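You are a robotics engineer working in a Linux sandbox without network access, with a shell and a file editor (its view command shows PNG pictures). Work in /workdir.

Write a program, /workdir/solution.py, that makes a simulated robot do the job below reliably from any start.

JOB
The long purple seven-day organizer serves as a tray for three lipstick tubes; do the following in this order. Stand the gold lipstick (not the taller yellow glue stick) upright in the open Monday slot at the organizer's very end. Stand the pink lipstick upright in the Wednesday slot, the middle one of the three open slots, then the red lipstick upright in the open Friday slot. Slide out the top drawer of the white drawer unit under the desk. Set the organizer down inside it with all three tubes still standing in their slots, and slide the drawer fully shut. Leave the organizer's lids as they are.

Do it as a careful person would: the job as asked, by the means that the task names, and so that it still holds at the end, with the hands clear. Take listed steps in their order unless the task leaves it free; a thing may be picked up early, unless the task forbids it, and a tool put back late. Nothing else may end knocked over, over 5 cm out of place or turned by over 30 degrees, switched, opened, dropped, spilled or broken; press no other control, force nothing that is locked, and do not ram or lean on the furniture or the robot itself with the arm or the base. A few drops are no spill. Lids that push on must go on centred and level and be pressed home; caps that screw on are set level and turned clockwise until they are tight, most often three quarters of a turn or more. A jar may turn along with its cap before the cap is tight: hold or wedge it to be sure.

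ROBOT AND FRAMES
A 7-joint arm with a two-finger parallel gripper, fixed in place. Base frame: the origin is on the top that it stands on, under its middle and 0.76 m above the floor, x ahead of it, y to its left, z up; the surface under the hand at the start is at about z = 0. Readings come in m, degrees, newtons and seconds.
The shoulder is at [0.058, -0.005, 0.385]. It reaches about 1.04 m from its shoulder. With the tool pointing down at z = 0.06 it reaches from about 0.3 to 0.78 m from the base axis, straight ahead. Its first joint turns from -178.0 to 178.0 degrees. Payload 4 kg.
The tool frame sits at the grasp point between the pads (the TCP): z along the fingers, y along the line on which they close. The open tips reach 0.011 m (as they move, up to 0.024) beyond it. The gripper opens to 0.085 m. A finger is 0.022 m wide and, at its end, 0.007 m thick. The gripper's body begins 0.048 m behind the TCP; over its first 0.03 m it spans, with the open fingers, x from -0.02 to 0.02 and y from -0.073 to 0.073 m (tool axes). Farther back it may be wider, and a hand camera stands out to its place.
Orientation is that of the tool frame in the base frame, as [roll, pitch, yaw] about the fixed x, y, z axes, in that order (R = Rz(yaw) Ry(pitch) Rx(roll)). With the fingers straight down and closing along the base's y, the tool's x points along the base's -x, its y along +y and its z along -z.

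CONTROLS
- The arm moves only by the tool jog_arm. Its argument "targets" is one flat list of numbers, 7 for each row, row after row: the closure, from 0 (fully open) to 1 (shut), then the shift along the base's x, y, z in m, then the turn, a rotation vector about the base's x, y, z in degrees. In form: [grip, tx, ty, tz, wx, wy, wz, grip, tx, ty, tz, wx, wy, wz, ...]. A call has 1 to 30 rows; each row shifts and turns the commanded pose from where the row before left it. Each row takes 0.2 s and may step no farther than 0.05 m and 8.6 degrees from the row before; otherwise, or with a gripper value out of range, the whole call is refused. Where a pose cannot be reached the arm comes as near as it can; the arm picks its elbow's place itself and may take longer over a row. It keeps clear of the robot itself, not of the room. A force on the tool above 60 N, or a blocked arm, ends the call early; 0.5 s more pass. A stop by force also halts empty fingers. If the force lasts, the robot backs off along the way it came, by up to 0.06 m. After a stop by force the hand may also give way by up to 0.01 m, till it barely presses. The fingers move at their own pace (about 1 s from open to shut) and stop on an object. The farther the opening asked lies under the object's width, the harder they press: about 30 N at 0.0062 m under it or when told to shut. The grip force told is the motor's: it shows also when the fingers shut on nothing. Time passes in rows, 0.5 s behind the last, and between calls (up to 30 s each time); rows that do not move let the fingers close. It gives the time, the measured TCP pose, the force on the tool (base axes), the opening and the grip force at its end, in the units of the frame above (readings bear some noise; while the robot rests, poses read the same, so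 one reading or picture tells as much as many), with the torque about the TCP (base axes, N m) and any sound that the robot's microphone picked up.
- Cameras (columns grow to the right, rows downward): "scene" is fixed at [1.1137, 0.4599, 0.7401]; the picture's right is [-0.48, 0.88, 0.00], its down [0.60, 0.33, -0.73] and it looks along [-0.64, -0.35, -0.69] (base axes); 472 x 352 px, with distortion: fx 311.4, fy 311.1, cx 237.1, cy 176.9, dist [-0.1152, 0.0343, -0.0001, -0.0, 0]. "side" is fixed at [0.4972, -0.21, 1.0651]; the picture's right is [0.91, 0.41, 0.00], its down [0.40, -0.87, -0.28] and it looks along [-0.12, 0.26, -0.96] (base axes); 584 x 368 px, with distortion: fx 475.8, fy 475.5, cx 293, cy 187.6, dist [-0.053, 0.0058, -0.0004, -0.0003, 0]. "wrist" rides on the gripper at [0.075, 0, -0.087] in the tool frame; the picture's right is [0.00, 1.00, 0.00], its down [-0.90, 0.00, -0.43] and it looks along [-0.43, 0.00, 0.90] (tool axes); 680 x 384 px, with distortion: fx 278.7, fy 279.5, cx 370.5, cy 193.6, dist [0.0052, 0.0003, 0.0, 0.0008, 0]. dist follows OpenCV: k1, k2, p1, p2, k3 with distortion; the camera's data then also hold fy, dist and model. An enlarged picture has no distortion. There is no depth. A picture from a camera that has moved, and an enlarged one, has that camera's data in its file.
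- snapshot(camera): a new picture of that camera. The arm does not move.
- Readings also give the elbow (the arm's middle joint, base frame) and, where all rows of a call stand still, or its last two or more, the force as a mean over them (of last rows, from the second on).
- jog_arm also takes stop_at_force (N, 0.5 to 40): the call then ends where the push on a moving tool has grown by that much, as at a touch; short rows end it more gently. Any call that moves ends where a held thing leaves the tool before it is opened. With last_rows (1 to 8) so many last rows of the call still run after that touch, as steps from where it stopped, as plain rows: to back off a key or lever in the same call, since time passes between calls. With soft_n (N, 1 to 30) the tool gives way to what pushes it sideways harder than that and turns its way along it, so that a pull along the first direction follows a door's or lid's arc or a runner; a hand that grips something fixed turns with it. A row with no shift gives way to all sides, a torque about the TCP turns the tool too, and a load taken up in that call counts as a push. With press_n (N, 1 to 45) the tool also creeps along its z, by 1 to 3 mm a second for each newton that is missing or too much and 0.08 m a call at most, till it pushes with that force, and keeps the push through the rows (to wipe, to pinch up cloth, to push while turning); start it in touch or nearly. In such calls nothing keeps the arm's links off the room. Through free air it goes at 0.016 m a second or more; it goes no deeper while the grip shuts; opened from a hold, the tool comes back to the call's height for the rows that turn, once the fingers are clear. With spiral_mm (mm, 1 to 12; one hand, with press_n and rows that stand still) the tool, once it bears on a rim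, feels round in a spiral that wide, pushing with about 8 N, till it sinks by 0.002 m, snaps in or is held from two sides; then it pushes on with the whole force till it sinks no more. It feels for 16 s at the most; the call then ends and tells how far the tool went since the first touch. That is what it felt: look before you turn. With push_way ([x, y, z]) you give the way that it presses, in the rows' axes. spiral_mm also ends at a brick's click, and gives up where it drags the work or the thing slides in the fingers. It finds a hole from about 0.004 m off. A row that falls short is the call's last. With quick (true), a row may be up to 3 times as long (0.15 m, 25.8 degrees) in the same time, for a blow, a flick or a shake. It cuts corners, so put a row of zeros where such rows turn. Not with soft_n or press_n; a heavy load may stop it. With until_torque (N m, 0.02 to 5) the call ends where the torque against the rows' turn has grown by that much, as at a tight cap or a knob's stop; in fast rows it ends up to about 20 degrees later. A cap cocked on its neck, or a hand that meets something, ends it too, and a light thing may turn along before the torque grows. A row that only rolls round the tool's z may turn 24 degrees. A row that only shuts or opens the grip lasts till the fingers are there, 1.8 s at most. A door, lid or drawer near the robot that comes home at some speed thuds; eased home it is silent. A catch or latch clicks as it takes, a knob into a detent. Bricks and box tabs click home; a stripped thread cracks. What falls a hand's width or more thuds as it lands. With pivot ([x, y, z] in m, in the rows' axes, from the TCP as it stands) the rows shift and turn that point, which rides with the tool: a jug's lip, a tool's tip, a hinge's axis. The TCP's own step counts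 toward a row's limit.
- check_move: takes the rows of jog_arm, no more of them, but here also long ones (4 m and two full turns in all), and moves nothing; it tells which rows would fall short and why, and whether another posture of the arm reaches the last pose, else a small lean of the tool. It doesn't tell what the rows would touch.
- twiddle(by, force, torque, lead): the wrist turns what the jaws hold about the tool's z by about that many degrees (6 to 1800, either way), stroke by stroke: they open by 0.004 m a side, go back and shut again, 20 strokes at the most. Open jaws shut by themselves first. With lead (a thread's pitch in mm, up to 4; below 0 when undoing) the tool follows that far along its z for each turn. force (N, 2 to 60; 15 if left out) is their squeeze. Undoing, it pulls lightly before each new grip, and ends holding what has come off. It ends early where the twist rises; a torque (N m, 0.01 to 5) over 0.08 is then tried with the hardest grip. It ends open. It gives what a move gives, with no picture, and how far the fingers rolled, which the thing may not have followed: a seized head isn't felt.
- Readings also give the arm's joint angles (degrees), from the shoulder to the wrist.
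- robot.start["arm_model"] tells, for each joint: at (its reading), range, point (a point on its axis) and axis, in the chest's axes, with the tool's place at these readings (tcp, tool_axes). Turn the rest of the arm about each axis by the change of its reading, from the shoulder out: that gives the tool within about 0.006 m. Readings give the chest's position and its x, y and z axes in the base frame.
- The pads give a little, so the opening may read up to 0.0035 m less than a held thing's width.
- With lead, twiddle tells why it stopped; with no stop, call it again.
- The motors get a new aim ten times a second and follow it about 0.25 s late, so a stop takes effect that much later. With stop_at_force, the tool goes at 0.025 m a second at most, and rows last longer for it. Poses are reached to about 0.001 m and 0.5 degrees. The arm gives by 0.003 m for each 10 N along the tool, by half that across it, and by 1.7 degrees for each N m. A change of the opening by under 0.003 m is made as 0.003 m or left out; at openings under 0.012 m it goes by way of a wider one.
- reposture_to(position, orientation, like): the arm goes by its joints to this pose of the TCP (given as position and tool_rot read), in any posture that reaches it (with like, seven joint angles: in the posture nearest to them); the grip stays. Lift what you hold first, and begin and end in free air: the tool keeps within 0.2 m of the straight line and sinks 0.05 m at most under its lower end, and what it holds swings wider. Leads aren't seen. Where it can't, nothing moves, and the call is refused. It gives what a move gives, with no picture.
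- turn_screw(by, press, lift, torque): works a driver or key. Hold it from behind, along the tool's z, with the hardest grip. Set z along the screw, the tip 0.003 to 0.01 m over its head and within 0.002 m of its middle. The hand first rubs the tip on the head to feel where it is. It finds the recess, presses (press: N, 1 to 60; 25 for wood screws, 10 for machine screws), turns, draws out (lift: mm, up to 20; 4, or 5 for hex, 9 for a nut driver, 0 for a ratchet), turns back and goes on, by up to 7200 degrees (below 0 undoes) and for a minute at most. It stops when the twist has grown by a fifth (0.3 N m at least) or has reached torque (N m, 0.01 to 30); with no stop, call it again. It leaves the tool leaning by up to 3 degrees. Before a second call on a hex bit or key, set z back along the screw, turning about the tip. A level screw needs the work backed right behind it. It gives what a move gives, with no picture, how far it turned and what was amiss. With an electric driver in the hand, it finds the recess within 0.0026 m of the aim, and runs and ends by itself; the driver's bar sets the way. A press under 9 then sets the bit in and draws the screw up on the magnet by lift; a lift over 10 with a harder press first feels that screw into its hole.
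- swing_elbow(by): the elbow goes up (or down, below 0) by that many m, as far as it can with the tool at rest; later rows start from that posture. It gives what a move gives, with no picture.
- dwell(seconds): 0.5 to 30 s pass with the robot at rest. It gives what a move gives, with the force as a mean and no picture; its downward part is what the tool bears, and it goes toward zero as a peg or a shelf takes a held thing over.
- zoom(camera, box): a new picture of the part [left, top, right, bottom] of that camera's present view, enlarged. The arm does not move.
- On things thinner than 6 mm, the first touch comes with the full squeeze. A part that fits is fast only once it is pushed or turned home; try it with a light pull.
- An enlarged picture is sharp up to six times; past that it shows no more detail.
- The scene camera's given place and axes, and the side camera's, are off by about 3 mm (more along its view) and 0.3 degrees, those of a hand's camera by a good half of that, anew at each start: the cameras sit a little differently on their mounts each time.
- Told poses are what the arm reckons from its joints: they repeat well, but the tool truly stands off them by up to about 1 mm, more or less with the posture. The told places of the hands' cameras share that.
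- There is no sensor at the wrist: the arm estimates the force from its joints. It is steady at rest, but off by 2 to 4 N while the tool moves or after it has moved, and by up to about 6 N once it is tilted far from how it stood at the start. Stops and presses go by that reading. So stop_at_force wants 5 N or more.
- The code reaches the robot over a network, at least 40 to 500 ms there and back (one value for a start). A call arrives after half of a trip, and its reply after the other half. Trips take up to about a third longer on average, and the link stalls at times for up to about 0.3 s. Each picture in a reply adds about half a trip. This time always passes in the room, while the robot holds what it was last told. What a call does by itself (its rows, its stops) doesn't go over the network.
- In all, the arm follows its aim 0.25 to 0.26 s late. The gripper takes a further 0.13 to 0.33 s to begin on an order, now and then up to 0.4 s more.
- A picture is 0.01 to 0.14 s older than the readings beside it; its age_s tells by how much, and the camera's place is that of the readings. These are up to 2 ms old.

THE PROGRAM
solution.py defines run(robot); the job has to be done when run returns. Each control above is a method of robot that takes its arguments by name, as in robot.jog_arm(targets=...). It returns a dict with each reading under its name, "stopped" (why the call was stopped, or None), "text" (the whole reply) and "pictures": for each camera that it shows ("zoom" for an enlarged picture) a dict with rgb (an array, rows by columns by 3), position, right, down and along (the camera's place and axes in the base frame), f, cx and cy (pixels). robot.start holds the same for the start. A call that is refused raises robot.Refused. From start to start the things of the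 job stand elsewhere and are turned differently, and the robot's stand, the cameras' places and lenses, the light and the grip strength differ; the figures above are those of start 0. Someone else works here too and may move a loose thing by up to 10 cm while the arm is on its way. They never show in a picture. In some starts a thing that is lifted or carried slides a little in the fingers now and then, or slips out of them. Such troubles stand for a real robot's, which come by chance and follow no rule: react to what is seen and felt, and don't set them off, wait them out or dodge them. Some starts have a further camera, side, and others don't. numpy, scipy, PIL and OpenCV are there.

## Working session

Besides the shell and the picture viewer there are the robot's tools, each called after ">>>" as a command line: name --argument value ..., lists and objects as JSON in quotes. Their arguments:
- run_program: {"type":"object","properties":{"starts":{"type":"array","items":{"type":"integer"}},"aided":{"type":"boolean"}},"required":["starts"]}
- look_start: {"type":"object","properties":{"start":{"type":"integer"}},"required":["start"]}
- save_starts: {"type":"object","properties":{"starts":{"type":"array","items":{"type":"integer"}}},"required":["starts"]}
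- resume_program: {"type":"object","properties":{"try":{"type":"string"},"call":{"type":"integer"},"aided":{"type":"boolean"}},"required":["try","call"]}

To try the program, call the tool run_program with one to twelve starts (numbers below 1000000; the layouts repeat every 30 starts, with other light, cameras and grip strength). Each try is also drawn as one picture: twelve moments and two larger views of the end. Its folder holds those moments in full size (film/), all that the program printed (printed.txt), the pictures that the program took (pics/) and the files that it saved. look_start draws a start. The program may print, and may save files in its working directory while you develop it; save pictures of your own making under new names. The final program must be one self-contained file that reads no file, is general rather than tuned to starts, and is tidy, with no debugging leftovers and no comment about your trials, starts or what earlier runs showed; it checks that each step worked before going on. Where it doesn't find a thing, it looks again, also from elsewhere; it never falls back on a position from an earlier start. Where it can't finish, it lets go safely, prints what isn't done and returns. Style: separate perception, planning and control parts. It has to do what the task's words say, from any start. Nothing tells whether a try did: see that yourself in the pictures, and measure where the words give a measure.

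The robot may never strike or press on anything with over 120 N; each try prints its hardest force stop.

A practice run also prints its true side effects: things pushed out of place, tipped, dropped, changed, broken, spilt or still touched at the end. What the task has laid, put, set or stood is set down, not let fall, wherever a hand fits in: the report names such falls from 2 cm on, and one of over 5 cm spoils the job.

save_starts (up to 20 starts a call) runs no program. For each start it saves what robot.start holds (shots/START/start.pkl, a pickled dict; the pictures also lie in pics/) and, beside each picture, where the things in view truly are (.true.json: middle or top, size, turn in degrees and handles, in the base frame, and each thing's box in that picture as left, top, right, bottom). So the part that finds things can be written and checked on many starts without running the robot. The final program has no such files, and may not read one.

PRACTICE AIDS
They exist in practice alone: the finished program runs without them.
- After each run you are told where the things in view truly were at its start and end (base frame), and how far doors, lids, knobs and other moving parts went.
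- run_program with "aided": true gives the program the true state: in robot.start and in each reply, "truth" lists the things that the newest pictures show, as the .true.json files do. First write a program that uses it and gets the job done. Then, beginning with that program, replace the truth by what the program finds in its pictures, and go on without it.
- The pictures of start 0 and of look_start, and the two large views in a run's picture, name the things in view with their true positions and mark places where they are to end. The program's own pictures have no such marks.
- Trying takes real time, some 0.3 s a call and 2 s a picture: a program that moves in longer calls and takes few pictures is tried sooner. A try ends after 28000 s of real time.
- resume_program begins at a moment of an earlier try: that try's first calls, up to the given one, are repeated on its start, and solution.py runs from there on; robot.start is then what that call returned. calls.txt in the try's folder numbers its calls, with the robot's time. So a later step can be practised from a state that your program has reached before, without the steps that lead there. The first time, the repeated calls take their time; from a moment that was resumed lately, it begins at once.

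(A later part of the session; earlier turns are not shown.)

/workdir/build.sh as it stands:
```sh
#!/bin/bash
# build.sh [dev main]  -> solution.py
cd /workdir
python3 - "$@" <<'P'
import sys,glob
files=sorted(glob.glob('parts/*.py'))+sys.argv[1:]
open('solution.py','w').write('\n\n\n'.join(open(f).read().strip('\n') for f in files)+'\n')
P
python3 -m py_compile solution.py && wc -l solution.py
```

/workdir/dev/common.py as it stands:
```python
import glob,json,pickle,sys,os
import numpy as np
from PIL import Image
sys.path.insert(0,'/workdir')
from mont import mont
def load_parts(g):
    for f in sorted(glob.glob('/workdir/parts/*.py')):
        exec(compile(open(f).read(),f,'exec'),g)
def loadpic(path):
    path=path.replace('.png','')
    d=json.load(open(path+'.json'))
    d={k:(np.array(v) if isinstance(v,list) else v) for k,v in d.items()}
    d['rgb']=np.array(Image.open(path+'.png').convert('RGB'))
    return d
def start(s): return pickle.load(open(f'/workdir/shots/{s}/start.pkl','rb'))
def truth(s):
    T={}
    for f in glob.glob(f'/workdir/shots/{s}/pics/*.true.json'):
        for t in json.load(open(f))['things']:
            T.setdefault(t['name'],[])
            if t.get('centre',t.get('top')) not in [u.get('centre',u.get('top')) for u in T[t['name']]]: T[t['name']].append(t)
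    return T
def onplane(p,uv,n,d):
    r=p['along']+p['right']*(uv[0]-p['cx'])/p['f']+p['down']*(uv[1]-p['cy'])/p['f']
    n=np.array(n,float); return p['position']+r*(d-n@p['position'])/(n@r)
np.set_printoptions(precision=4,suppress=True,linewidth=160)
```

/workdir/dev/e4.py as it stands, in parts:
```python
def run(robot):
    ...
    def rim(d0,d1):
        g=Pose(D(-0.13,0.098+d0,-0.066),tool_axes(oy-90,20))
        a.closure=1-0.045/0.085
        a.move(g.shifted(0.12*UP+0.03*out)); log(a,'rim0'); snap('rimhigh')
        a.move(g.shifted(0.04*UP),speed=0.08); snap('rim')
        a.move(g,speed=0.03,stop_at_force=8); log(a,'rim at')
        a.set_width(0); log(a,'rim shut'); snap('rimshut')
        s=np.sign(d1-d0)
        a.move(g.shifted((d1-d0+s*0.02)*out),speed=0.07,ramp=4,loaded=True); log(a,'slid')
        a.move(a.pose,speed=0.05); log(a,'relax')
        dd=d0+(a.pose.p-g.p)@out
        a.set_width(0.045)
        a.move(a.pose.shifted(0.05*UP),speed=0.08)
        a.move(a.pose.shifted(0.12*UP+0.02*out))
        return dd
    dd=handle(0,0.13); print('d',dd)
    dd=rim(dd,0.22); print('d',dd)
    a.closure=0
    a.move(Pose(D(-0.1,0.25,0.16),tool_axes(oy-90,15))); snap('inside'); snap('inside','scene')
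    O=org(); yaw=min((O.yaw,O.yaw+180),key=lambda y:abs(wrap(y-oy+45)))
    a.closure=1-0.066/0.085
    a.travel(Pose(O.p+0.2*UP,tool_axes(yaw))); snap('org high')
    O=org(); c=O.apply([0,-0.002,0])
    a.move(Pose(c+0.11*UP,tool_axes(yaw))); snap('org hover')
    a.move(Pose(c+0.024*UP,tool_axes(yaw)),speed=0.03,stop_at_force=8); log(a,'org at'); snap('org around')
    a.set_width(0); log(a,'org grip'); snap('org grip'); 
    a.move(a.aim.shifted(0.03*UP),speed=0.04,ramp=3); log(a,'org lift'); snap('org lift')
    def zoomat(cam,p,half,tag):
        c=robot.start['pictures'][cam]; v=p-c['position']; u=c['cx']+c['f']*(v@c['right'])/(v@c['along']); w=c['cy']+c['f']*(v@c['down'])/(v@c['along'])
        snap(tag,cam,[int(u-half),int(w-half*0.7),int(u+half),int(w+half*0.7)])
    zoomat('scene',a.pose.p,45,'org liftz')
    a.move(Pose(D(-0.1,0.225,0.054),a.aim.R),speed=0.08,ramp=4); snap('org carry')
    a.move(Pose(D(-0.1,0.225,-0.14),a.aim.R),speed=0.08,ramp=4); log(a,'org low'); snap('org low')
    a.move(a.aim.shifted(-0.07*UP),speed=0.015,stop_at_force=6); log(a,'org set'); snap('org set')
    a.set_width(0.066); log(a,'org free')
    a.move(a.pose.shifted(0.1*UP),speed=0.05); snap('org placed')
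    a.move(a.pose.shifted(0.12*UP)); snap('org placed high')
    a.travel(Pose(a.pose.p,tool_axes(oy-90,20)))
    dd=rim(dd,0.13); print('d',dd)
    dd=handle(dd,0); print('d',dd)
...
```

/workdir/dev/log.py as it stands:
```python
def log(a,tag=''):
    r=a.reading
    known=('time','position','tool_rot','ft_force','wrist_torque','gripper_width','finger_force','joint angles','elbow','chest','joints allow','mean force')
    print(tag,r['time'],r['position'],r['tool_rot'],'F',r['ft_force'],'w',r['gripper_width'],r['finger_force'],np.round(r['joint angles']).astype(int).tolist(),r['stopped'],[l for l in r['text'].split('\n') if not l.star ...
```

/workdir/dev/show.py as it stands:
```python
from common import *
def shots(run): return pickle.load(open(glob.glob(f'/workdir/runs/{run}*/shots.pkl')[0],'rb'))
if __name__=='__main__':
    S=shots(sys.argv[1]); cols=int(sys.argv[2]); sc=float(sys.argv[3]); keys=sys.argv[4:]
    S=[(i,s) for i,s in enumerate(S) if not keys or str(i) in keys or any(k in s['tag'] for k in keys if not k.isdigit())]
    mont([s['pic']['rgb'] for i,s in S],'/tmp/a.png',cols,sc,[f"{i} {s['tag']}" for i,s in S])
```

View /tmp/a.png

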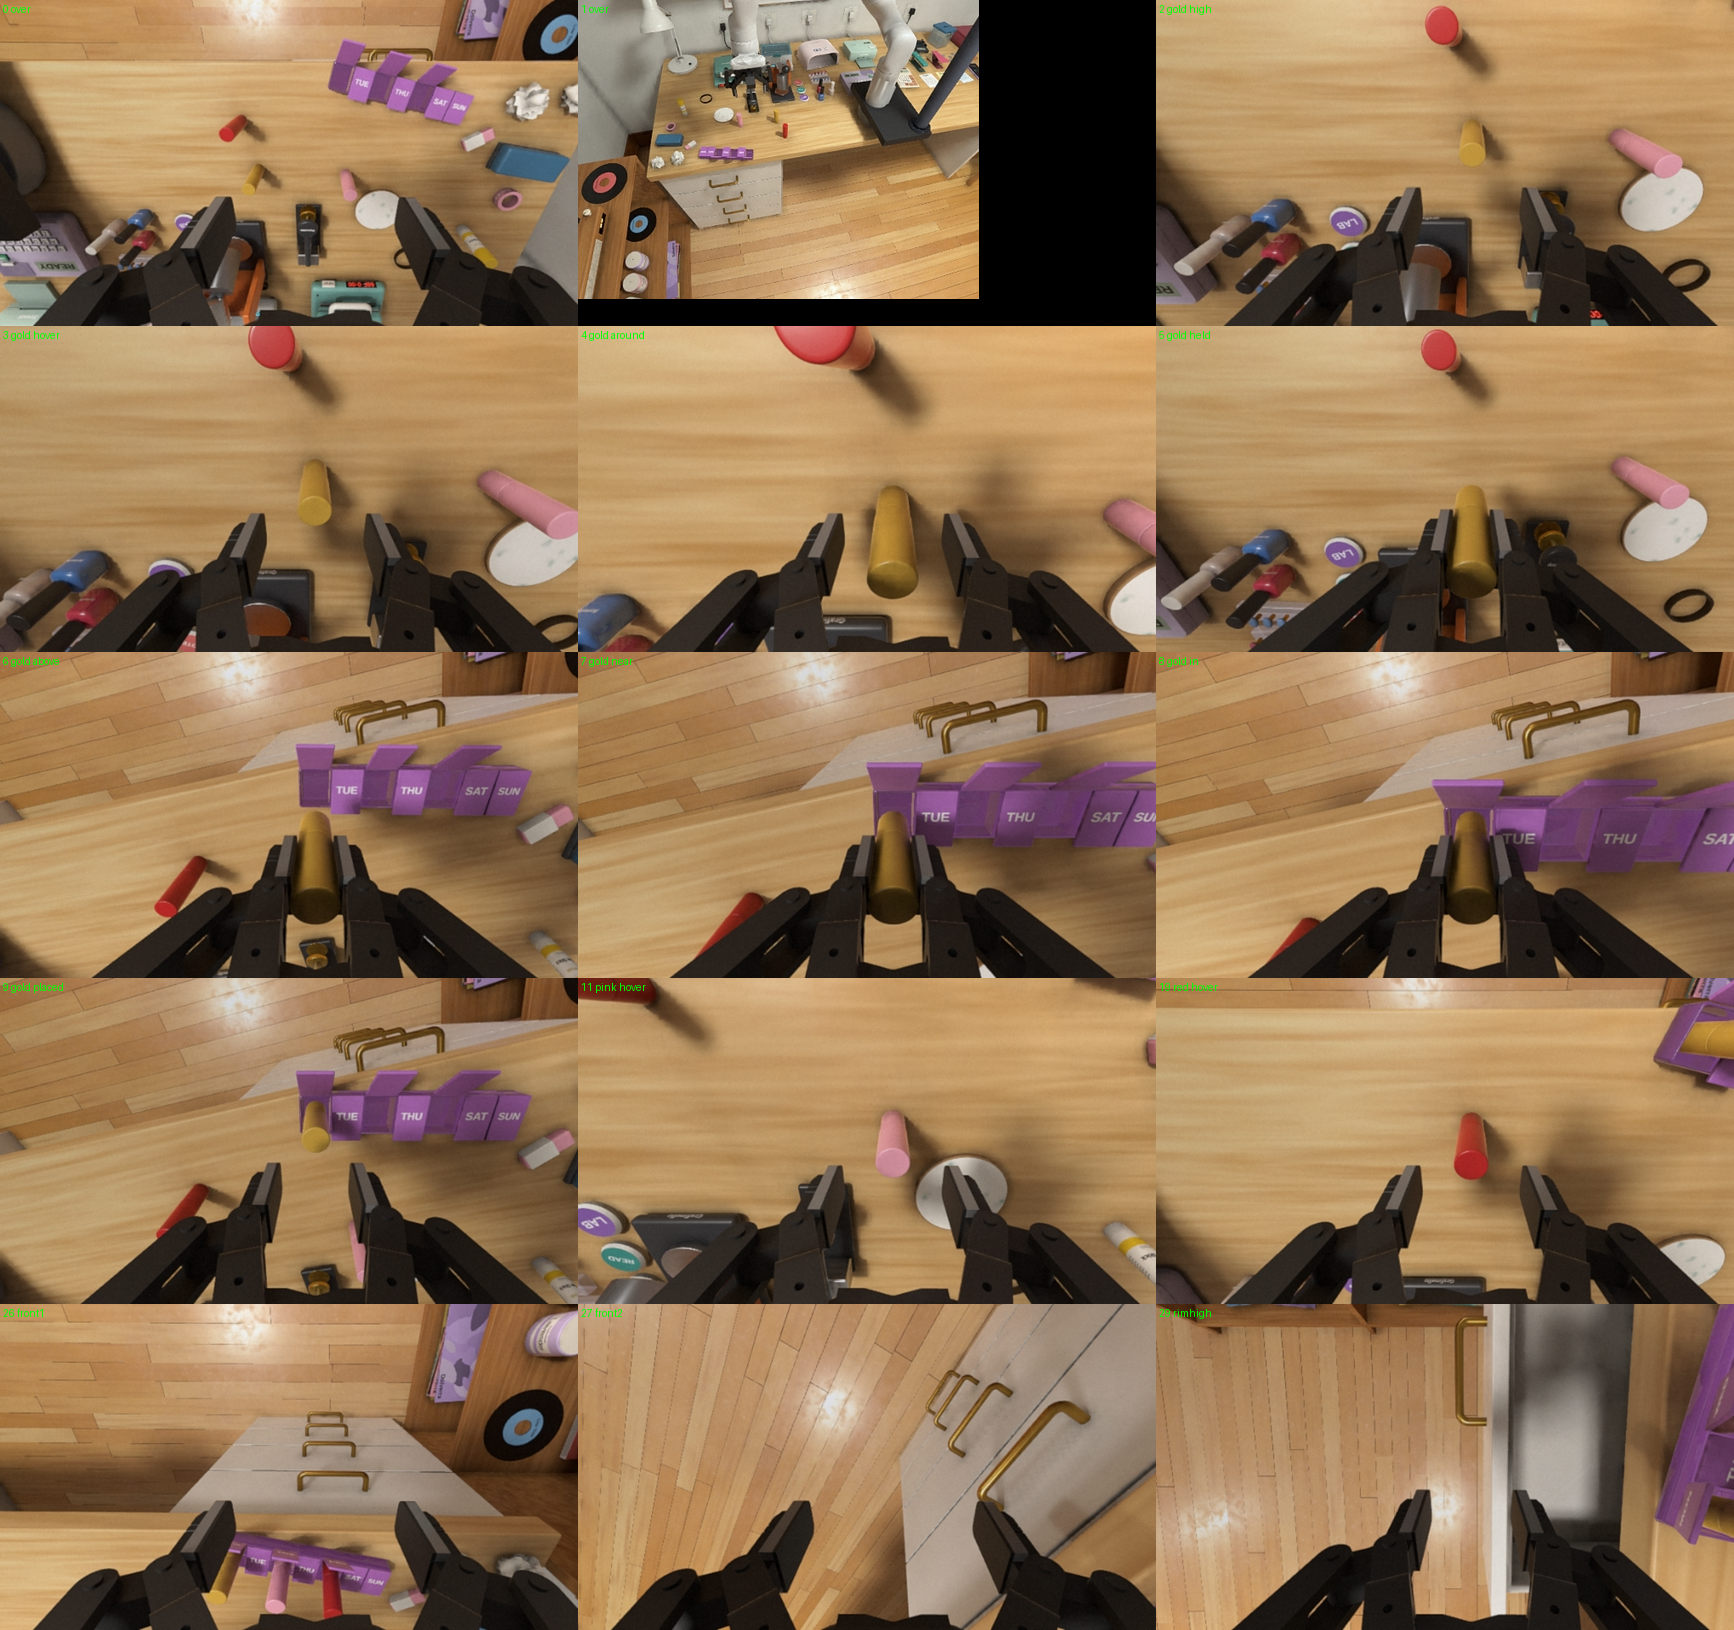

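View /workdir/runs/006_start1/film.png

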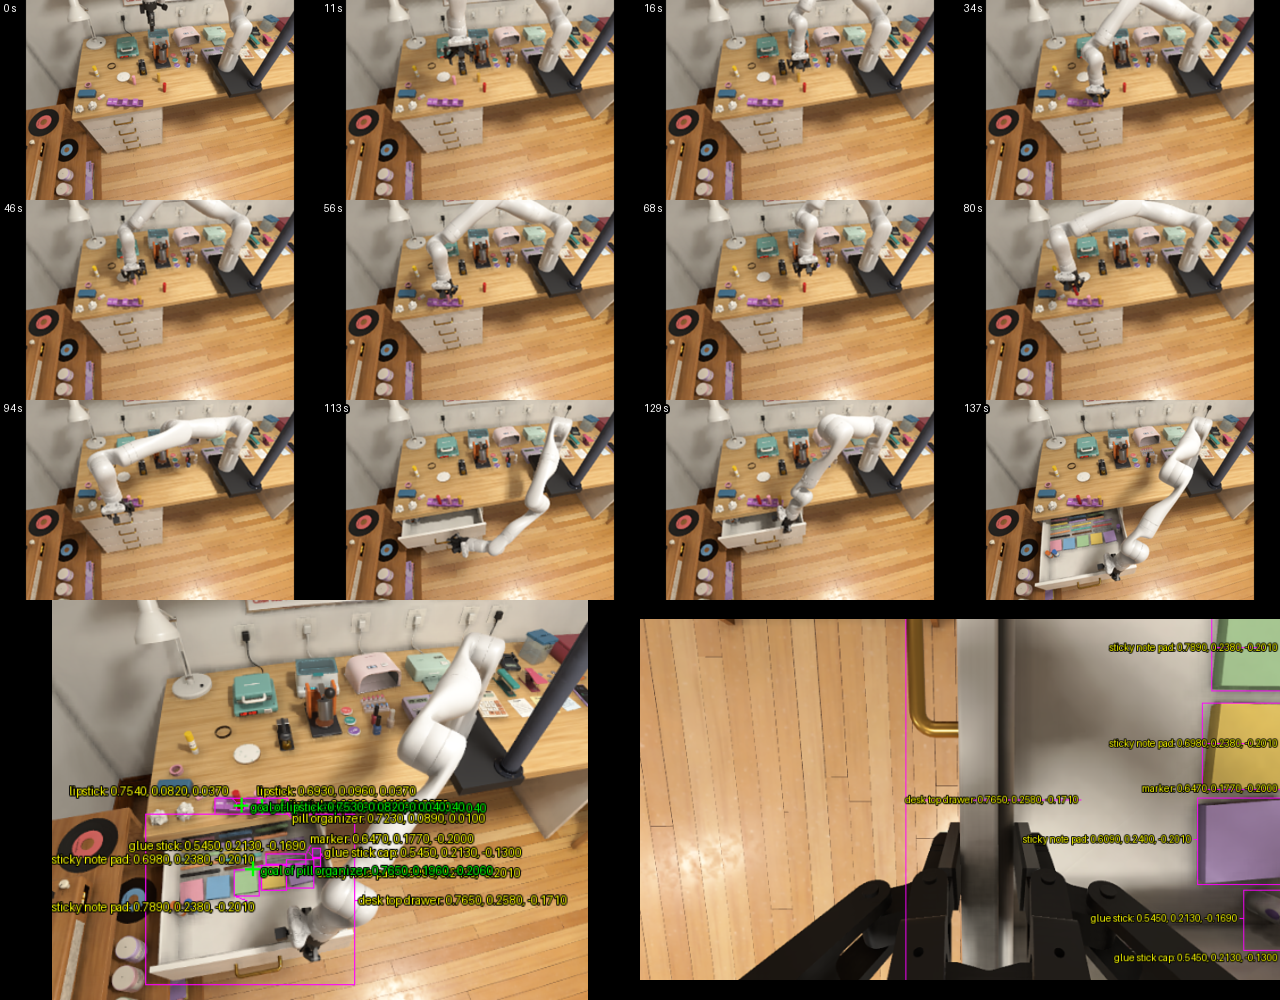

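```bash
cd /workdir; sed -i 's/dd=rim(dd,0.22)/dd=rim(dd,0.30)/; s/D(-0.1,0.225,0.054),a.aim.R)/D(-0.1,0.265,0.054),tool_axes(oy-90))/; s/D(-0.1,0.225,/D(-0.1,0.265,/g; s/D(-0.1,0.25,0.16)/D(-0.1,0.27,0.16)/; s/0.098+d0,-0.066/0.096+d0,-0.066/' dev/e4.py; cat >> dev/e4.py <<'E'
    print('\n'*3+'.'*2500)
E
./build.sh dev/log.py dev/e4.py
```

```text
376 solution.py
```

>>> run_program --starts '[1,4,21]' --aided true

```text
start 1: the program ran to its end; ended at 237 s after 136 calls; force stops 0; side effects: none; picture: runs/007_start1/film.png
truly, at the start (base frame, m): lipstick middle [0.49, -0.05, 0.033], turned 0.0 degrees; pill organizer Monday cell top [0.632, 0.11, 0.004], turned -13.0 degrees; lipstick middle [0.65, -0.06, 0.033], turned 0.0 degrees; pill organizer Wednesday cell top [0.693, 0.096, 0.004], turned -13.0 degrees; lipstick middle [0.47, 0.04, 0.033], turned 0.0 degrees; pill organizer Friday cell top [0.753, 0.082, 0.004], turned -13.0 degrees; desk top drawer middle [0.765, -0.13, -0.171], slid to 0.0 (shut 0.0, open 0.447); pill organizer middle [0.723, 0.089, 0.01], turned -13.0 degrees; badge press lever middle [0.43, -0.207, 0.117], turned to -0.0 degrees (shut 0.0, open 21.0); seal embosser lever middle [0.58, -0.168, 0.046], turned to -0.0 degrees (shut 0.0, open 7.0); badge press middle [0.43, -0.25, 0.07], turned 180.0 degrees; lipstick cap middle [0.49, -0.05, 0.052], turned 0.0 degrees; seal embosser middle [0.58, -0.19, 0.02], turned 180.0 degrees; lipstick cap middle [0.65, -0.06, 0.052], turned 0.0 degrees; heat press start button middle [0.625, -0.338, 0.017], slid to -0.0 (shut 0.0, open 0.002); silver ring middle [0.47, -0.365, 0.004], turned -180.0 degrees
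truly, at the end (base frame, m): lipstick middle [0.571, -0.041, -0.169], turned 0.0 degrees; lipstick middle [0.634, -0.04, -0.169], turned 0.0 degrees; desk top drawer middle [0.765, -0.13, -0.171], slid to -0.0 (shut 0.0, open 0.447); pill organizer middle [0.665, -0.04, -0.196], turned 1.0 degrees; eraser middle [0.87, 0.01, 0.006], turned -150.0 degrees; crumpled paper middle [0.919, 0.076, 0.023], turned 40.0 degrees; pill organizer friday lid middle [0.695, -0.006, -0.167], turned to 125.0 degrees (shut 0.0, open 125.0); pill organizer wednesday lid middle [0.633, -0.007, -0.167], turned to 125.0 degrees (shut 0.0, open 125.0); lipstick cap middle [0.696, -0.04, -0.151], turned 1.0 degrees; lipstick cap middle [0.634, -0.04, -0.151], turned 0.0 degrees; pill organizer monday lid middle [0.571, -0.007, -0.167], turned to 125.0 degrees (shut 0.0, open 125.0); lipstick cap middle [0.571, -0.041, -0.151], turned 0.0 degrees; pill organizer thursday lid middle [0.665, -0.043, -0.184], turned to -0.0 degrees (shut 0.0, open 125.0); pill organizer saturday lid middle [0.727, -0.043, -0.184], turned to -0.0 degrees (shut 0.0, open 125.0); blank coaster middle [0.72, -0.14, 0.003], turned 0.0 degrees; pill organizer tuesday lid middle [0.603, -0.044, -0.184], turned to -0.0 degrees (shut 0.0, open 125.0)
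truly, parts that move: desk top drawer slides from 0 (shut) to 447 (open) mm: 0 at the start, 0 to 307.5 on the way, -0 at the end; badge press lever turns from 0 (shut) to 21 (open) degrees: -0 at the start, -0 to -0 on the way, -0 at the end; seal embosser lever turns from 0 (shut) to 7 (open) degrees: -0 at the start, -0 to -0 on the way, -0 at the end; heat press start button slides from 0 (shut) to 2 (open) mm: -0 at the start, -0 to -0 on the way, -0 at the end; pill organizer tuesday lid turns from 0 (shut) to 125 (open) degrees: -0 at the start, -0 to -0 on the way, -0 at the end; pill organizer monday lid turns from 0 (shut) to 125 (open) degrees: 125 at the start, 125 to 125 on the way, 125 at the end; pill organizer wednesday lid turns from 0 (shut) to 125 (open) degrees: 125 at the start, 125 to 125 on the way, 125 at the end; pill organizer thursday lid turns from 0 (shut) to 125 (open) degrees: -0 at the start, -0 to -0 on the way, -0 at the end
.................................................................................................................................................................................................................................................................................................................................................................................................................................................................................................................................................................................................................................................................................................................................................................................................................................................................................................................................................................................................................................................................................................................................................................................................................................................................................................................................................................................................................................................................................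..................................................................................................................................................................................................................................................................................................................................................................................................................................................................................................................................................................................................................................................................................................................................................................................................................................................................................................................................................................................................................................................................................................................

start 4: the program ran to its end; ended at 200 s after 136 calls; force stops 0; side effects: none; picture: runs/007_start4/film.png
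truly, at the start (base frame, m): lipstick middle [0.44, -0.05, 0.033], turned 0.0 degrees; pill organizer Monday cell top [0.707, 0.097, 0.004], turned -153.0 degrees; lipstick middle [0.6, -0.06, 0.033], turned 0.0 degrees; pill organizer Wednesday cell top [0.652, 0.069, 0.004], turned -153.0 degrees; lipstick middle [0.42, 0.04, 0.033], turned 0.0 degrees; pill organizer Friday cell top [0.596, 0.041, 0.004], turned -153.0 degrees; desk top drawer middle [0.715, -0.13, -0.171], slid to 0.0 (shut 0.0, open 0.447); pill organizer middle [0.624, 0.055, 0.01], turned -153.0 degrees; badge press lever middle [0.38, -0.207, 0.117], turned to -0.0 degrees (shut 0.0, open 21.0); seal embosser lever middle [0.53, -0.168, 0.046], turned to -0.0 degrees (shut 0.0, open 7.0); lipstick cap middle [0.6, -0.06, 0.052], turned 0.0 degrees; lipstick cap middle [0.44, -0.05, 0.052], turned 0.0 degrees; seal embosser middle [0.53, -0.19, 0.02], turned 180.0 degrees; pill organizer friday lid middle [0.612, 0.011, 0.039], turned to 125.0 degrees (shut 0.0, open 125.0); lipstick cap middle [0.42, 0.04, 0.052], turned 0.0 degrees; pill organizer sunday lid middle [0.54, 0.015, 0.022], turned to -0.0 degrees (shut 0.0, open 125.0)
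truly, at the end (base frame, m): lipstick middle [0.709, -0.048, -0.169], turned 0.0 degrees; lipstick middle [0.647, -0.048, -0.169], turned 0.0 degrees; lipstick middle [0.585, -0.048, -0.169], turned 0.0 degrees; desk top drawer middle [0.715, -0.13, -0.171], slid to 0.0 (shut 0.0, open 0.447); pill organizer middle [0.616, -0.048, -0.196], turned -180.0 degrees; eraser middle [0.82, 0.01, 0.006], turned -150.0 degrees; crumpled paper middle [0.869, 0.076, 0.023], turned 40.0 degrees; lipstick cap middle [0.647, -0.048, -0.151], turned 0.0 degrees; lipstick cap middle [0.585, -0.048, -0.151], turned 0.0 degrees; lipstick cap middle [0.709, -0.048, -0.151], turned 0.0 degrees; pill organizer thursday lid middle [0.616, -0.045, -0.184], turned to -0.0 degrees (shut 0.0, open 125.0); pill organizer tuesday lid middle [0.678, -0.045, -0.184], turned to -0.0 degrees (shut 0.0, open 125.0); blank coaster middle [0.67, -0.14, 0.003], turned 0.0 degrees; pill organizer saturday lid middle [0.554, -0.045, -0.184], turned to -0.0 degrees (shut 0.0, open 125.0); pill organizer wednesday lid middle [0.647, -0.082, -0.167], turned to 125.0 degrees (shut 0.0, open 125.0); pill organizer sunday lid middle [0.523, -0.045, -0.184], turned to -0.0 degrees (shut 0.0, open 125.0)
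truly, parts that move: desk top drawer slides from 0 (shut) to 447 (open) mm: 0 at the start, 0 to 310.4 on the way, 0 at the end; badge press lever turns from 0 (shut) to 21 (open) degrees: -0 at the start, -0 to -0 on the way, -0 at the end; seal embosser lever turns from 0 (shut) to 7 (open) degrees: -0 at the start, -0 to -0 on the way, -0 at the end; pill organizer friday lid turns from 0 (shut) to 125 (open) degrees: 125 at the start, 125 to 125 on the way, 125 at the end; pill organizer sunday lid turns from 0 (shut) to 125 (open) degrees: -0 at the start, -0 to -0 on the way, -0 at the end; pill organizer saturday lid turns from 0 (shut) to 125 (open) degrees: -0 at the start, -0 to -0 on the way, -0 at the end; pill organizer thursday lid turns from 0 (shut) to 125 (open) degrees: -0 at the start, -0 to 1.6 on the way, -0 at the end; pill organizer wednesday lid turns from 0 (shut) to 125 (open) degrees: 125 at the start, 125 to 125 on the way, 125 at the end
........................................................................................................................................................................................................................................................................................................................................................................................................................................................................................................................................................................................................................................................................................................................................................................................................................................................................................................................................................................................................................................................................................................................................................................................................................................................................................................................................................................................................................................................................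...........................................................................................................................................................................................................................................................................................................................................................................................................................................................................................................................................................................................................................................................................................................................................................................................................................................................................................................................................................................................................................................................................................................................

start 21: the program ran to its end; ended at 195 s after 135 calls; force stops 0; side effects: none; picture: runs/007_start21/film.png
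truly, at the start (base frame, m): lipstick middle [0.311, 0.24, 0.033], turned 45.0 degrees; pill organizer Monday cell top [0.484, 0.487, 0.004], turned -168.0 degrees; lipstick middle [0.431, 0.346, 0.033], turned 45.0 degrees; pill organizer Wednesday cell top [0.424, 0.473, 0.004], turned -168.0 degrees; lipstick middle [0.233, 0.29, 0.033], turned 45.0 degrees; pill organizer Friday cell top [0.363, 0.46, 0.004], turned -168.0 degrees; desk top drawer middle [0.563, 0.378, -0.171], slid to 0.0 (shut 0.0, open 0.447); pill organizer middle [0.393, 0.467, 0.01], turned -168.0 degrees; badge press lever middle [0.38, 0.087, 0.117], turned to -0.0 degrees (shut 0.0, open 21.0); seal embosser lever middle [0.459, 0.22, 0.046], turned to -0.0 degrees (shut 0.0, open 7.0); seal embosser middle [0.474, 0.205, 0.02], turned -135.0 degrees; lipstick cap middle [0.431, 0.346, 0.052], turned 45.0 degrees; heat press start button middle [0.611, 0.132, 0.017], slid to -0.0 (shut 0.0, open 0.002); badge press middle [0.41, 0.056, 0.07], turned -135.0 degrees; lipstick cap middle [0.311, 0.24, 0.052], turned 45.0 degrees; heat press platen middle [0.716, 0.09, 0.059], turned to -0.0 degrees (shut 0.0, open 80.0)
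truly, at the end (base frame, m): lipstick middle [0.458, 0.388, -0.169], turned 45.0 degrees; lipstick middle [0.414, 0.344, -0.169], turned 45.0 degrees; desk top drawer middle [0.563, 0.378, -0.171], slid to 0.0 (shut 0.0, open 0.447); pill organizer middle [0.436, 0.365, -0.196], turned -135.0 degrees; eraser middle [0.538, 0.551, 0.006], turned -105.0 degrees; crumpled paper middle [0.525, 0.633, 0.023], turned 85.0 degrees; lipstick cap middle [0.458, 0.388, -0.151], turned 45.0 degrees; lipstick cap middle [0.414, 0.344, -0.151], turned 45.0 degrees; lipstick cap middle [0.502, 0.431, -0.151], turned 45.0 degrees; pill organizer thursday lid middle [0.434, 0.367, -0.184], turned to 0.0 degrees (shut 0.0, open 125.0); pill organizer tuesday lid middle [0.477, 0.411, -0.184], turned to -0.0 degrees (shut 0.0, open 125.0); blank coaster middle [0.537, 0.339, 0.003], turned 45.0 degrees; pill organizer saturday lid middle [0.39, 0.323, -0.184], turned to -0.0 degrees (shut 0.0, open 125.0); pill organizer sunday lid middle [0.369, 0.301, -0.184], turned to -0.0 degrees (shut 0.0, open 125.0); pill organizer wednesday lid middle [0.482, 0.363, -0.167], turned to 125.0 degrees (shut 0.0, open 125.0); pill organizer friday lid middle [0.439, 0.319, -0.167], turned to 125.0 degrees (shut 0.0, open 125.0)
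truly, parts that move: desk top drawer slides from 0 (shut) to 447 (open) mm: 0 at the start, 0 to 311.1 on the way, 0 at the end; badge press lever turns from 0 (shut) to 21 (open) degrees: -0 at the start, -0 to -0 on the way, -0 at the end; seal embosser lever turns from 0 (shut) to 7 (open) degrees: -0 at the start, -0 to -0 on the way, -0 at the end; heat press start button slides from 0 (shut) to 2 (open) mm: -0 at the start, -0 to -0 on the way, -0 at the end; heat press platen turns from 0 (shut) to 80 (open) degrees: -0 at the start, -0 to -0 on the way, -0 at the end; pill organizer friday lid turns from 0 (shut) to 125 (open) degrees: 125 at the start, 125 to 125 on the way, 125 at the end; pill organizer sunday lid turns from 0 (shut) to 125 (open) degrees: -0 at the start, -0 to -0 on the way, -0 at the end; pill organizer saturday lid turns from 0 (shut) to 125 (open) degrees: -0 at the start, -0 to -0 on the way, -0 at the end
...................................................................................................................................................................................................................................................................................................................................................................................................................................................................................................................................................................................................................................................................................................................................................................................................................................................................................................................................................................................................................................................................................................................................................................................................................................................................................................................................................................................................................................................................................................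................................................................................................................................................................................................................................................................................................................................................................................................................................................................................................................................................................................................................................................................................................................................................................................................................................................................................................................................................................................................................................................................................................
```

```bash
cd /workdir; for s in 1 4; do grep -E "^ *(org|slid|home|relax|rim |shut|at )" runs/007_start$s/printed.txt | sed -E 's/: the force on the tool[^]]*\]/ /; s/None \[\] //' | cut -c1-175; done; cd dev; python3 show.py 007_start4 3 0.85 inside org
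```

```text
at 106.6 [0.7338, 0.1436, -0.1346] [119.4, -34.2, 45.2] F [-2.2, 2.1, 0.5] w 0.03 0.1 [62, 117, 60, 61, 28, 19, -88] [0.0]
shut 108.5 [0.7337, 0.145, -0.1358] [119.6, -34.2, 45.2] F [-2.0, 3.8, 0.9] w 0.0108 33.9 [62, 117, 60, 61, 28, 19, -87] [-0.0]
slid 113.1 [0.7339, 0.2761, -0.1355] [119.7, -33.1, 43.4] F [-8.0, -14.5, 6.7] w 0.0112 34.0 [56, 115, 50, 30, 25, 48, -71] [0.1304]
relax 114.4 [0.7339, 0.2762, -0.1354] [120.0, -33.1, 43.4] F [-5.3, -0.3, 0.8] w 0.0108 33.4 [56, 115, 50, 31, 25, 48, -71] [0.1306]
  rim [([0.632, 0.111, 0.037], 0), ([0.693, 0.097, 0.037], 0), ([0.753, 0.083, 0.037], 0)] [0.723, 0.089, 0.01] -13.0 0 [125, 125, 0, 0, 125, 0, 0]
rim at 129.9 [0.6357, 0.2287, -0.0657] [179.8, -20.1, -0.2] F [-1.4, 1.6, 2.2] w 0.0456 0.0 [31, 72, 9, 85, 16, 6, -46] [0.1306]
rim shut 131.8 [0.6354, 0.2279, -0.0656] [179.7, -20.1, -0.1] F [-1.1, -0.8, 2.8] w 0.0252 34.0 [31, 72, 9, 85, 16, 6, -45] [0.1306]
slid 136.8 [0.6355, 0.4052, -0.066] [178.3, -19.8, 0.0] F [-1.6, -14.6, 5.6] w 0.0252 33.5 [45, 80, 9, 58, 12, 30, -55] [0.3073]
relax 138.0 [0.6354, 0.4053, -0.066] [178.4, -20.0, 0.1] F [1.3, -3.1, 0.4] w 0.0252 33.8 [45, 80, 9, 58, 12, 30, -55] [0.3075]
  org high [([0.632, 0.111, 0.037], 0), ([0.693, 0.097, 0.037], 0), ([0.753, 0.083, 0.037], 0)] [0.723, 0.089, 0.01] -13.0 0 [125, 125, 0, 0, 125, 0, 0]
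  org hover [([0.632, 0.111, 0.037], 0), ([0.693, 0.097, 0.037], 0), ([0.753, 0.083, 0.037], 0)] [0.723, 0.089, 0.01] -13.0 0 [125, 125, 0, 0, 125, 0, 0]
org at 157.1 [0.7222, 0.0865, 0.0249] [179.9, 0.0, -13.2] F [0.2, 0.6, 3.1] w 0.066 0.1 [7, 74, -1, 49, 1, 58, -21] [0.3075]
  org around [([0.693, 0.097, 0.037], 0), ([0.753, 0.083, 0.037], 0)] [0.723, 0.089, 0.01] -13.0 0 [125, 125, 0, 0, 125, 0, 0]
org grip 161.0 [0.7232, 0.0867, 0.0256] [179.9, -0.2, -13.2] F [-0.6, 0.4, 2.1] w 0.046 33.6 [7, 74, -1, 49, 2, 57, -21] [0.3075]
  org grip [([0.693, 0.097, 0.037], 0), ([0.754, 0.083, 0.037], 0)] [0.724, 0.09, 0.01] -13.0 0 [125, 125, 0, 0, 125, 0, 0]
org lift 163.7 [0.7228, 0.0862, 0.055] [179.8, -0.1, -13.2] F [-0.6, 1.1, -3.0] w 0.046 33.8 [7, 71, -1, 50, 1, 60, -21] [0.3075]
  org lift [([0.693, 0.097, 0.066], 0), ([0.754, 0.083, 0.066], 0)] [0.723, 0.089, 0.039] -13.0 0 [125, 125, 0, 0, 125, 0, 0]
  org liftz [([0.632, 0.111, 0.066], 0), ([0.693, 0.097, 0.066], 0), ([0.754, 0.083, 0.066], 0)] [0.723, 0.089, 0.039] -13.0 0 [125, 125, 0, 0, 125, 0, 0]
  org carry [([0.571, 0.268, 0.065], 0), ([0.634, 0.269, 0.064], 0), ([0.696, 0.269, 0.064], 0)] [0.665, 0.269, 0.037] 0.0 0 [125, 125, 0, 0, 125, 0, 0]
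org low 173.5 [0.6652, 0.2643, -0.1394] [-179.8, 0.0, 0.1] F [0.1, 0.5, -0.8] w 0.046 33.4 [22, 92, -3, 39, 4, 50, -25] [0.3075]
  org low [([0.571, 0.267, -0.128], 0), ([0.634, 0.267, -0.128], 0), ([0.696, 0.268, -0.129], 0)] [0.665, 0.267, -0.156] 1.0 0 [125, 125, 0, 0, 125, 0, 0]
org set 178.5 [0.6657, 0.2638, -0.1805] [-179.9, 0.0, 0.1] F [-0.1, 1.3, -0.5] w 0.046 33.3 [23, 98, -3, 31, 4, 51, -24] stopped in row 18  [0.3075]
  org set [([0.572, 0.267, -0.169], 0), ([0.635, 0.267, -0.169], 0), ([0.697, 0.268, -0.169], 0)] [0.666, 0.267, -0.196] 1.0 0 [125, 125, 0, 0, 125, 0, 0]
org free 180.9 [0.665, 0.2641, -0.1807] [-179.9, 0.0, 0.1] F [0.7, 1.4, 0.0] w 0.066 0.1 [23, 98, -3, 32, 4, 51, -24] [0.3075]
  org placed [([0.571, 0.267, -0.169], 0), ([0.634, 0.267, -0.169], 0), ([0.696, 0.268, -0.169], 0)] [0.665, 0.267, -0.196] 1.0 0 [125, 125, 0, 0, 125, 0, 0]
  org placed high [([0.571, 0.267, -0.169], 0), ([0.634, 0.267, -0.169], 0), ([0.696, 0.268, -0.169], 0)] [0.665, 0.267, -0.196] 1.0 0 [125, 125, 0, 0, 125, 0, 0]
  rim [([0.571, 0.267, -0.169], 0), ([0.634, 0.267, -0.169], 0), ([0.696, 0.268, -0.169], 0)] [0.665, 0.267, -0.196] 1.0 0 [125, 125, 0, 0, 125, 0, 0]
rim at 196.8 [0.6339, 0.406, -0.0663] [-179.9, -20.3, 0.0] F [0.0, 1.1, 2.0] w 0.0448 0.0 [46, 80, 13, 60, 4, 26, -49] [0.3075]
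rim shut 198.7 [0.6342, 0.4046, -0.0662] [179.9, -20.2, 0.0] F [-0.6, -0.5, 3.0] w 0.0252 34.0 [46, 80, 13, 60, 4, 26, -49] [0.3075]
slid 203.8 [0.6337, 0.2206, -0.0661] [-179.5, -20.2, 0.2] F [-3.7, 17.2, -0.2] w 0.0252 33.8 [30, 72, 9, 87, 9, 3, -38] [0.1236]
relax 205.1 [0.6338, 0.2202, -0.0661] [-179.6, -20.0, 0.1] F [-3.9, 1.7, 2.1] w 0.0252 33.7 [30, 72, 9, 87, 9, 4, -37] [0.1231]
at 220.1 [0.7326, 0.2679, -0.1346] [119.6, -34.2, 44.7] F [-3.0, 3.0, 0.9] w 0.03 0.1 [60, 116, 57, 37, 18, 42, -71] [0.1231]
shut 221.9 [0.7324, 0.2689, -0.1351] [119.7, -34.2, 44.7] F [-3.1, 3.5, 0.2] w 0.0108 34.1 [60, 116, 57, 37, 18, 42, -71] [0.1231]
slid 226.5 [0.7323, 0.1453, -0.1352] [120.4, -35.0, 45.6] F [-8.4, 20.2, -0.1] w 0.0108 34.0 [64, 119, 64, 63, 18, 16, -82] None ['heard: thud'] [-0.0]
home 228.7 [0.7323, 0.1451, -0.1353] [121.0, -35.6, 45.4] F [-3.5, 5.3, 0.0] w 0.0108 34.1 [64, 119, 64, 64, 17, 14, -82] stopped in row 4: the arm was blocked (hand on someth
relax 229.8 [0.7323, 0.1452, -0.1353] [120.9, -35.6, 45.3] F [-2.9, 4.2, 0.1] w 0.0108 34.3 [64, 119, 64, 64, 17, 14, -82] None ['stops so far: 1'] [-0.0]
at 88.9 [0.6836, 0.1428, -0.1353] [119.3, -34.4, 44.8] F [-3.3, -2.7, 1.0] w 0.03 0.1 [73, 122, 65, 71, -2, 15, -70] [0.0]
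shut 90.6 [0.6833, 0.1447, -0.137] [119.7, -34.3, 44.9] F [-3.2, 0.1, 1.0] w 0.0108 30.9 [73, 122, 65, 71, -2, 15, -69] [-0.0]
slid 95.0 [0.6834, 0.2826, -0.1366] [119.5, -33.3, 44.0] F [-8.3, -10.8, 1.5] w 0.0108 30.5 [69, 118, 65, 44, 0, 42, -65] [0.1375]
relax 96.1 [0.6835, 0.2826, -0.1366] [119.7, -33.1, 44.0] F [-4.9, -2.9, 1.4] w 0.0108 30.5 [69, 118, 65, 44, 0, 41, -65] [0.1376]
  rim [([0.707, 0.097, 0.037], 0), ([0.652, 0.069, 0.037], 0), ([0.596, 0.041, 0.037], 0)] [0.624, 0.055, 0.01] -153.0 0 [125, 0, 0, 0, 125, 125, 0]
rim at 109.6 [0.5848, 0.2347, -0.066] [-179.9, -19.9, -0.1] F [-0.8, -1.3, 1.6] w 0.0452 0.0 [37, 70, 12, 94, -4, -1, -30] [0.1376]
rim shut 111.3 [0.5845, 0.235, -0.0656] [-179.9, -19.9, 0.0] F [-0.5, -1.1, 2.1] w 0.0253 30.8 [37, 70, 12, 95, -4, -1, -30] [0.1376]
slid 115.4 [0.5847, 0.408, -0.0656] [179.1, -19.7, 0.0] F [-3.0, -10.7, 4.4] w 0.0253 30.6 [55, 78, 21, 69, -11, 23, -42] [0.3102]
relax 117.0 [0.5847, 0.4082, -0.0655] [179.1, -19.8, 0.1] F [0.8, -0.2, -1.7] w 0.0253 31.1 [55, 78, 21, 69, -11, 22, -42] [0.3104]
  org high [([0.707, 0.097, 0.037], 0), ([0.652, 0.069, 0.037], 0), ([0.596, 0.041, 0.037], 0)] [0.624, 0.055, 0.01] -153.0 0 [125, 0, 0, 0, 125, 125, 0]
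  org hover [([0.707, 0.097, 0.037], 0), ([0.652, 0.069, 0.037], 0), ([0.596, 0.041, 0.037], 0)] [0.624, 0.055, 0.01] -153.0 0 [125, 0, 0, 0, 125, 125, 0]
org at 133.5 [0.6233, 0.0577, 0.0244] [-179.8, -0.3, 27.0] F [0.8, 0.6, 0.6] w 0.0659 0.1 [7, 62, 2, 80, -3, 38, 24] [0.3104]
  org around [([0.707, 0.097, 0.037], 0), ([0.652, 0.069, 0.037], 0)] [0.624, 0.055, 0.01] -153.0 0 [125, 0, 0, 0, 125, 125, 0]
org grip 135.9 [0.6232, 0.0579, 0.0247] [-179.9, -0.4, 27.0] F [0.4, 0.7, 1.4] w 0.0456 31.0 [7, 62, 2, 80, -3, 38, 24] [0.3104]
  org grip [([0.707, 0.097, 0.037], 0), ([0.652, 0.069, 0.037], 0)] [0.624, 0.055, 0.01] -153.0 0 [125, 0, 0, 0, 125, 125, 0]
org lift 138.0 [0.6231, 0.0574, 0.055] [-179.9, -0.2, 27.0] F [0.6, -0.8, -2.2] w 0.0456 30.3 [7, 59, 2, 80, -3, 41, 24] [0.3104]
  org lift [([0.707, 0.097, 0.067], 0), ([0.652, 0.069, 0.067], 0)] [0.624, 0.055, 0.04] -153.0 0 [125, 0, 0, 0, 125, 125, 0]
  org liftz [([0.707, 0.097, 0.067], 0), ([0.652, 0.069, 0.067], 0), ([0.597, 0.041, 0.068], 0)] [0.624, 0.055, 0.04] -153.0 0 [125, 0, 0, 0, 125, 125, 0]
  org carry [([0.709, 0.262, 0.059], 4), ([0.647, 0.261, 0.062], 4), ([0.585, 0.262, 0.066], 4)] [0.614, 0.263, 0.037] -180.0 4 [125, 0, 0, 2, 125, 125, 0]
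org low 146.5 [0.6152, 0.2653, -0.1405] [179.8, 0.0, 0.0] F [1.5, 1.1, -1.0] w 0.0456 29.3 [29, 86, 9, 56, -14, 39, -18] [0.3104]
  org low [([0.709, 0.262, -0.135], 4), ([0.647, 0.262, -0.131], 4), ([0.585, 0.262, -0.128], 4)] [0.614, 0.263, -0.157] -180.0 4 [125, 0, 0, 2, 125, 125, 0]
org set 150.8 [0.6154, 0.2664, -0.1793] [179.6, -0.7, 0.0] F [0.8, 0.0, -0.5] w 0.0456 30.4 [30, 91, 9, 52, -14, 38, -19] stopped in row 17  [0.3104]
  org set [([0.709, 0.262, -0.169], 2), ([0.647, 0.262, -0.169], 2), ([0.585, 0.263, -0.169], 2)] [0.616, 0.264, -0.196] 180.0 2 [125, 0, 0, 2, 125, 125, 0]
org free 152.7 [0.6154, 0.2656, -0.1799] [179.6, 0.0, 0.0] F [0.8, 0.2, 0.3] w 0.0655 0.0 [29, 91, 9, 50, -14, 39, -18] [0.3104]
  org placed [([0.709, 0.263, -0.169], 0), ([0.647, 0.262, -0.169], 0), ([0.585, 0.263, -0.169], 0)] [0.616, 0.263, -0.196] -180.0 0 [125, 0, 0, 0, 125, 125, 0]
  org placed high [([0.709, 0.263, -0.169], 0), ([0.647, 0.262, -0.169], 0), ([0.585, 0.263, -0.169], 0)] [0.616, 0.263, -0.196] -180.0 0 [125, 0, 0, 0, 125, 125, 0]
  rim [([0.709, 0.263, -0.169], 0), ([0.647, 0.262, -0.169], 0), ([0.585, 0.263, -0.169], 0)] [0.616, 0.263, -0.196] -180.0 0 [125, 0, 0, 0, 125, 125, 0]
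rim at 165.9 [0.5858, 0.4091, -0.0648] [-179.8, -20.3, 0.2] F [-0.7, -0.4, 0.6] w 0.0448 0.0 [57, 78, 25, 70, -24, 21, -32] [0.3104]
rim shut 167.8 [0.5857, 0.4079, -0.0651] [-180.0, -20.2, 0.1] F [-0.8, -3.7, 0.9] w 0.0253 30.7 [57, 78, 25, 71, -24, 22, -33] [0.3104]
slid 172.3 [0.5856, 0.2152, -0.065] [-179.5, -20.5, 0.1] F [1.6, 7.6, 2.0] w 0.0253 31.1 [33, 70, 9, 97, -15, -5, -16] [0.118]
relax 173.1 [0.5856, 0.2149, -0.0651] [-179.5, -20.5, 0.1] F [0.7, -1.6, 2.0] w 0.0253 30.8 [33, 70, 9, 97, -15, -5, -16] [0.1177]
at 186.0 [0.6837, 0.262, -0.1351] [120.0, -34.1, 44.4] F [-3.9, -3.1, 2.6] w 0.03 0.0 [72, 120, 71, 51, -12, 35, -60] [0.1177]
shut 187.7 [0.6837, 0.2631, -0.1363] [120.1, -34.1, 44.5] F [-2.9, -0.4, 2.0] w 0.0108 30.5 [72, 120, 71, 51, -12, 35, -60] [0.1177]
slid 191.8 [0.6838, 0.1446, -0.1361] [120.6, -35.0, 45.4] F [-5.4, 16.1, -0.8] w 0.0108 30.9 [74, 123, 67, 72, -14, 12, -60] None ['heard: thud'] [-0.0]
home 193.8 [0.6838, 0.1445, -0.1362] [121.1, -35.7, 45.3] F [-3.1, 0.0, 0.1] w 0.0108 31.0 [74, 124, 67, 73, -14, 11, -61] stopped in row 4: the arm was blocked (hand on somet
relax 194.6 [0.6838, 0.1445, -0.1362] [121.0, -35.7, 45.3] F [-3.7, -0.6, 0.0] w 0.0108 30.7 [74, 124, 67, 73, -14, 11, -61] None ['stops so far: 1'] [-0.0]
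```

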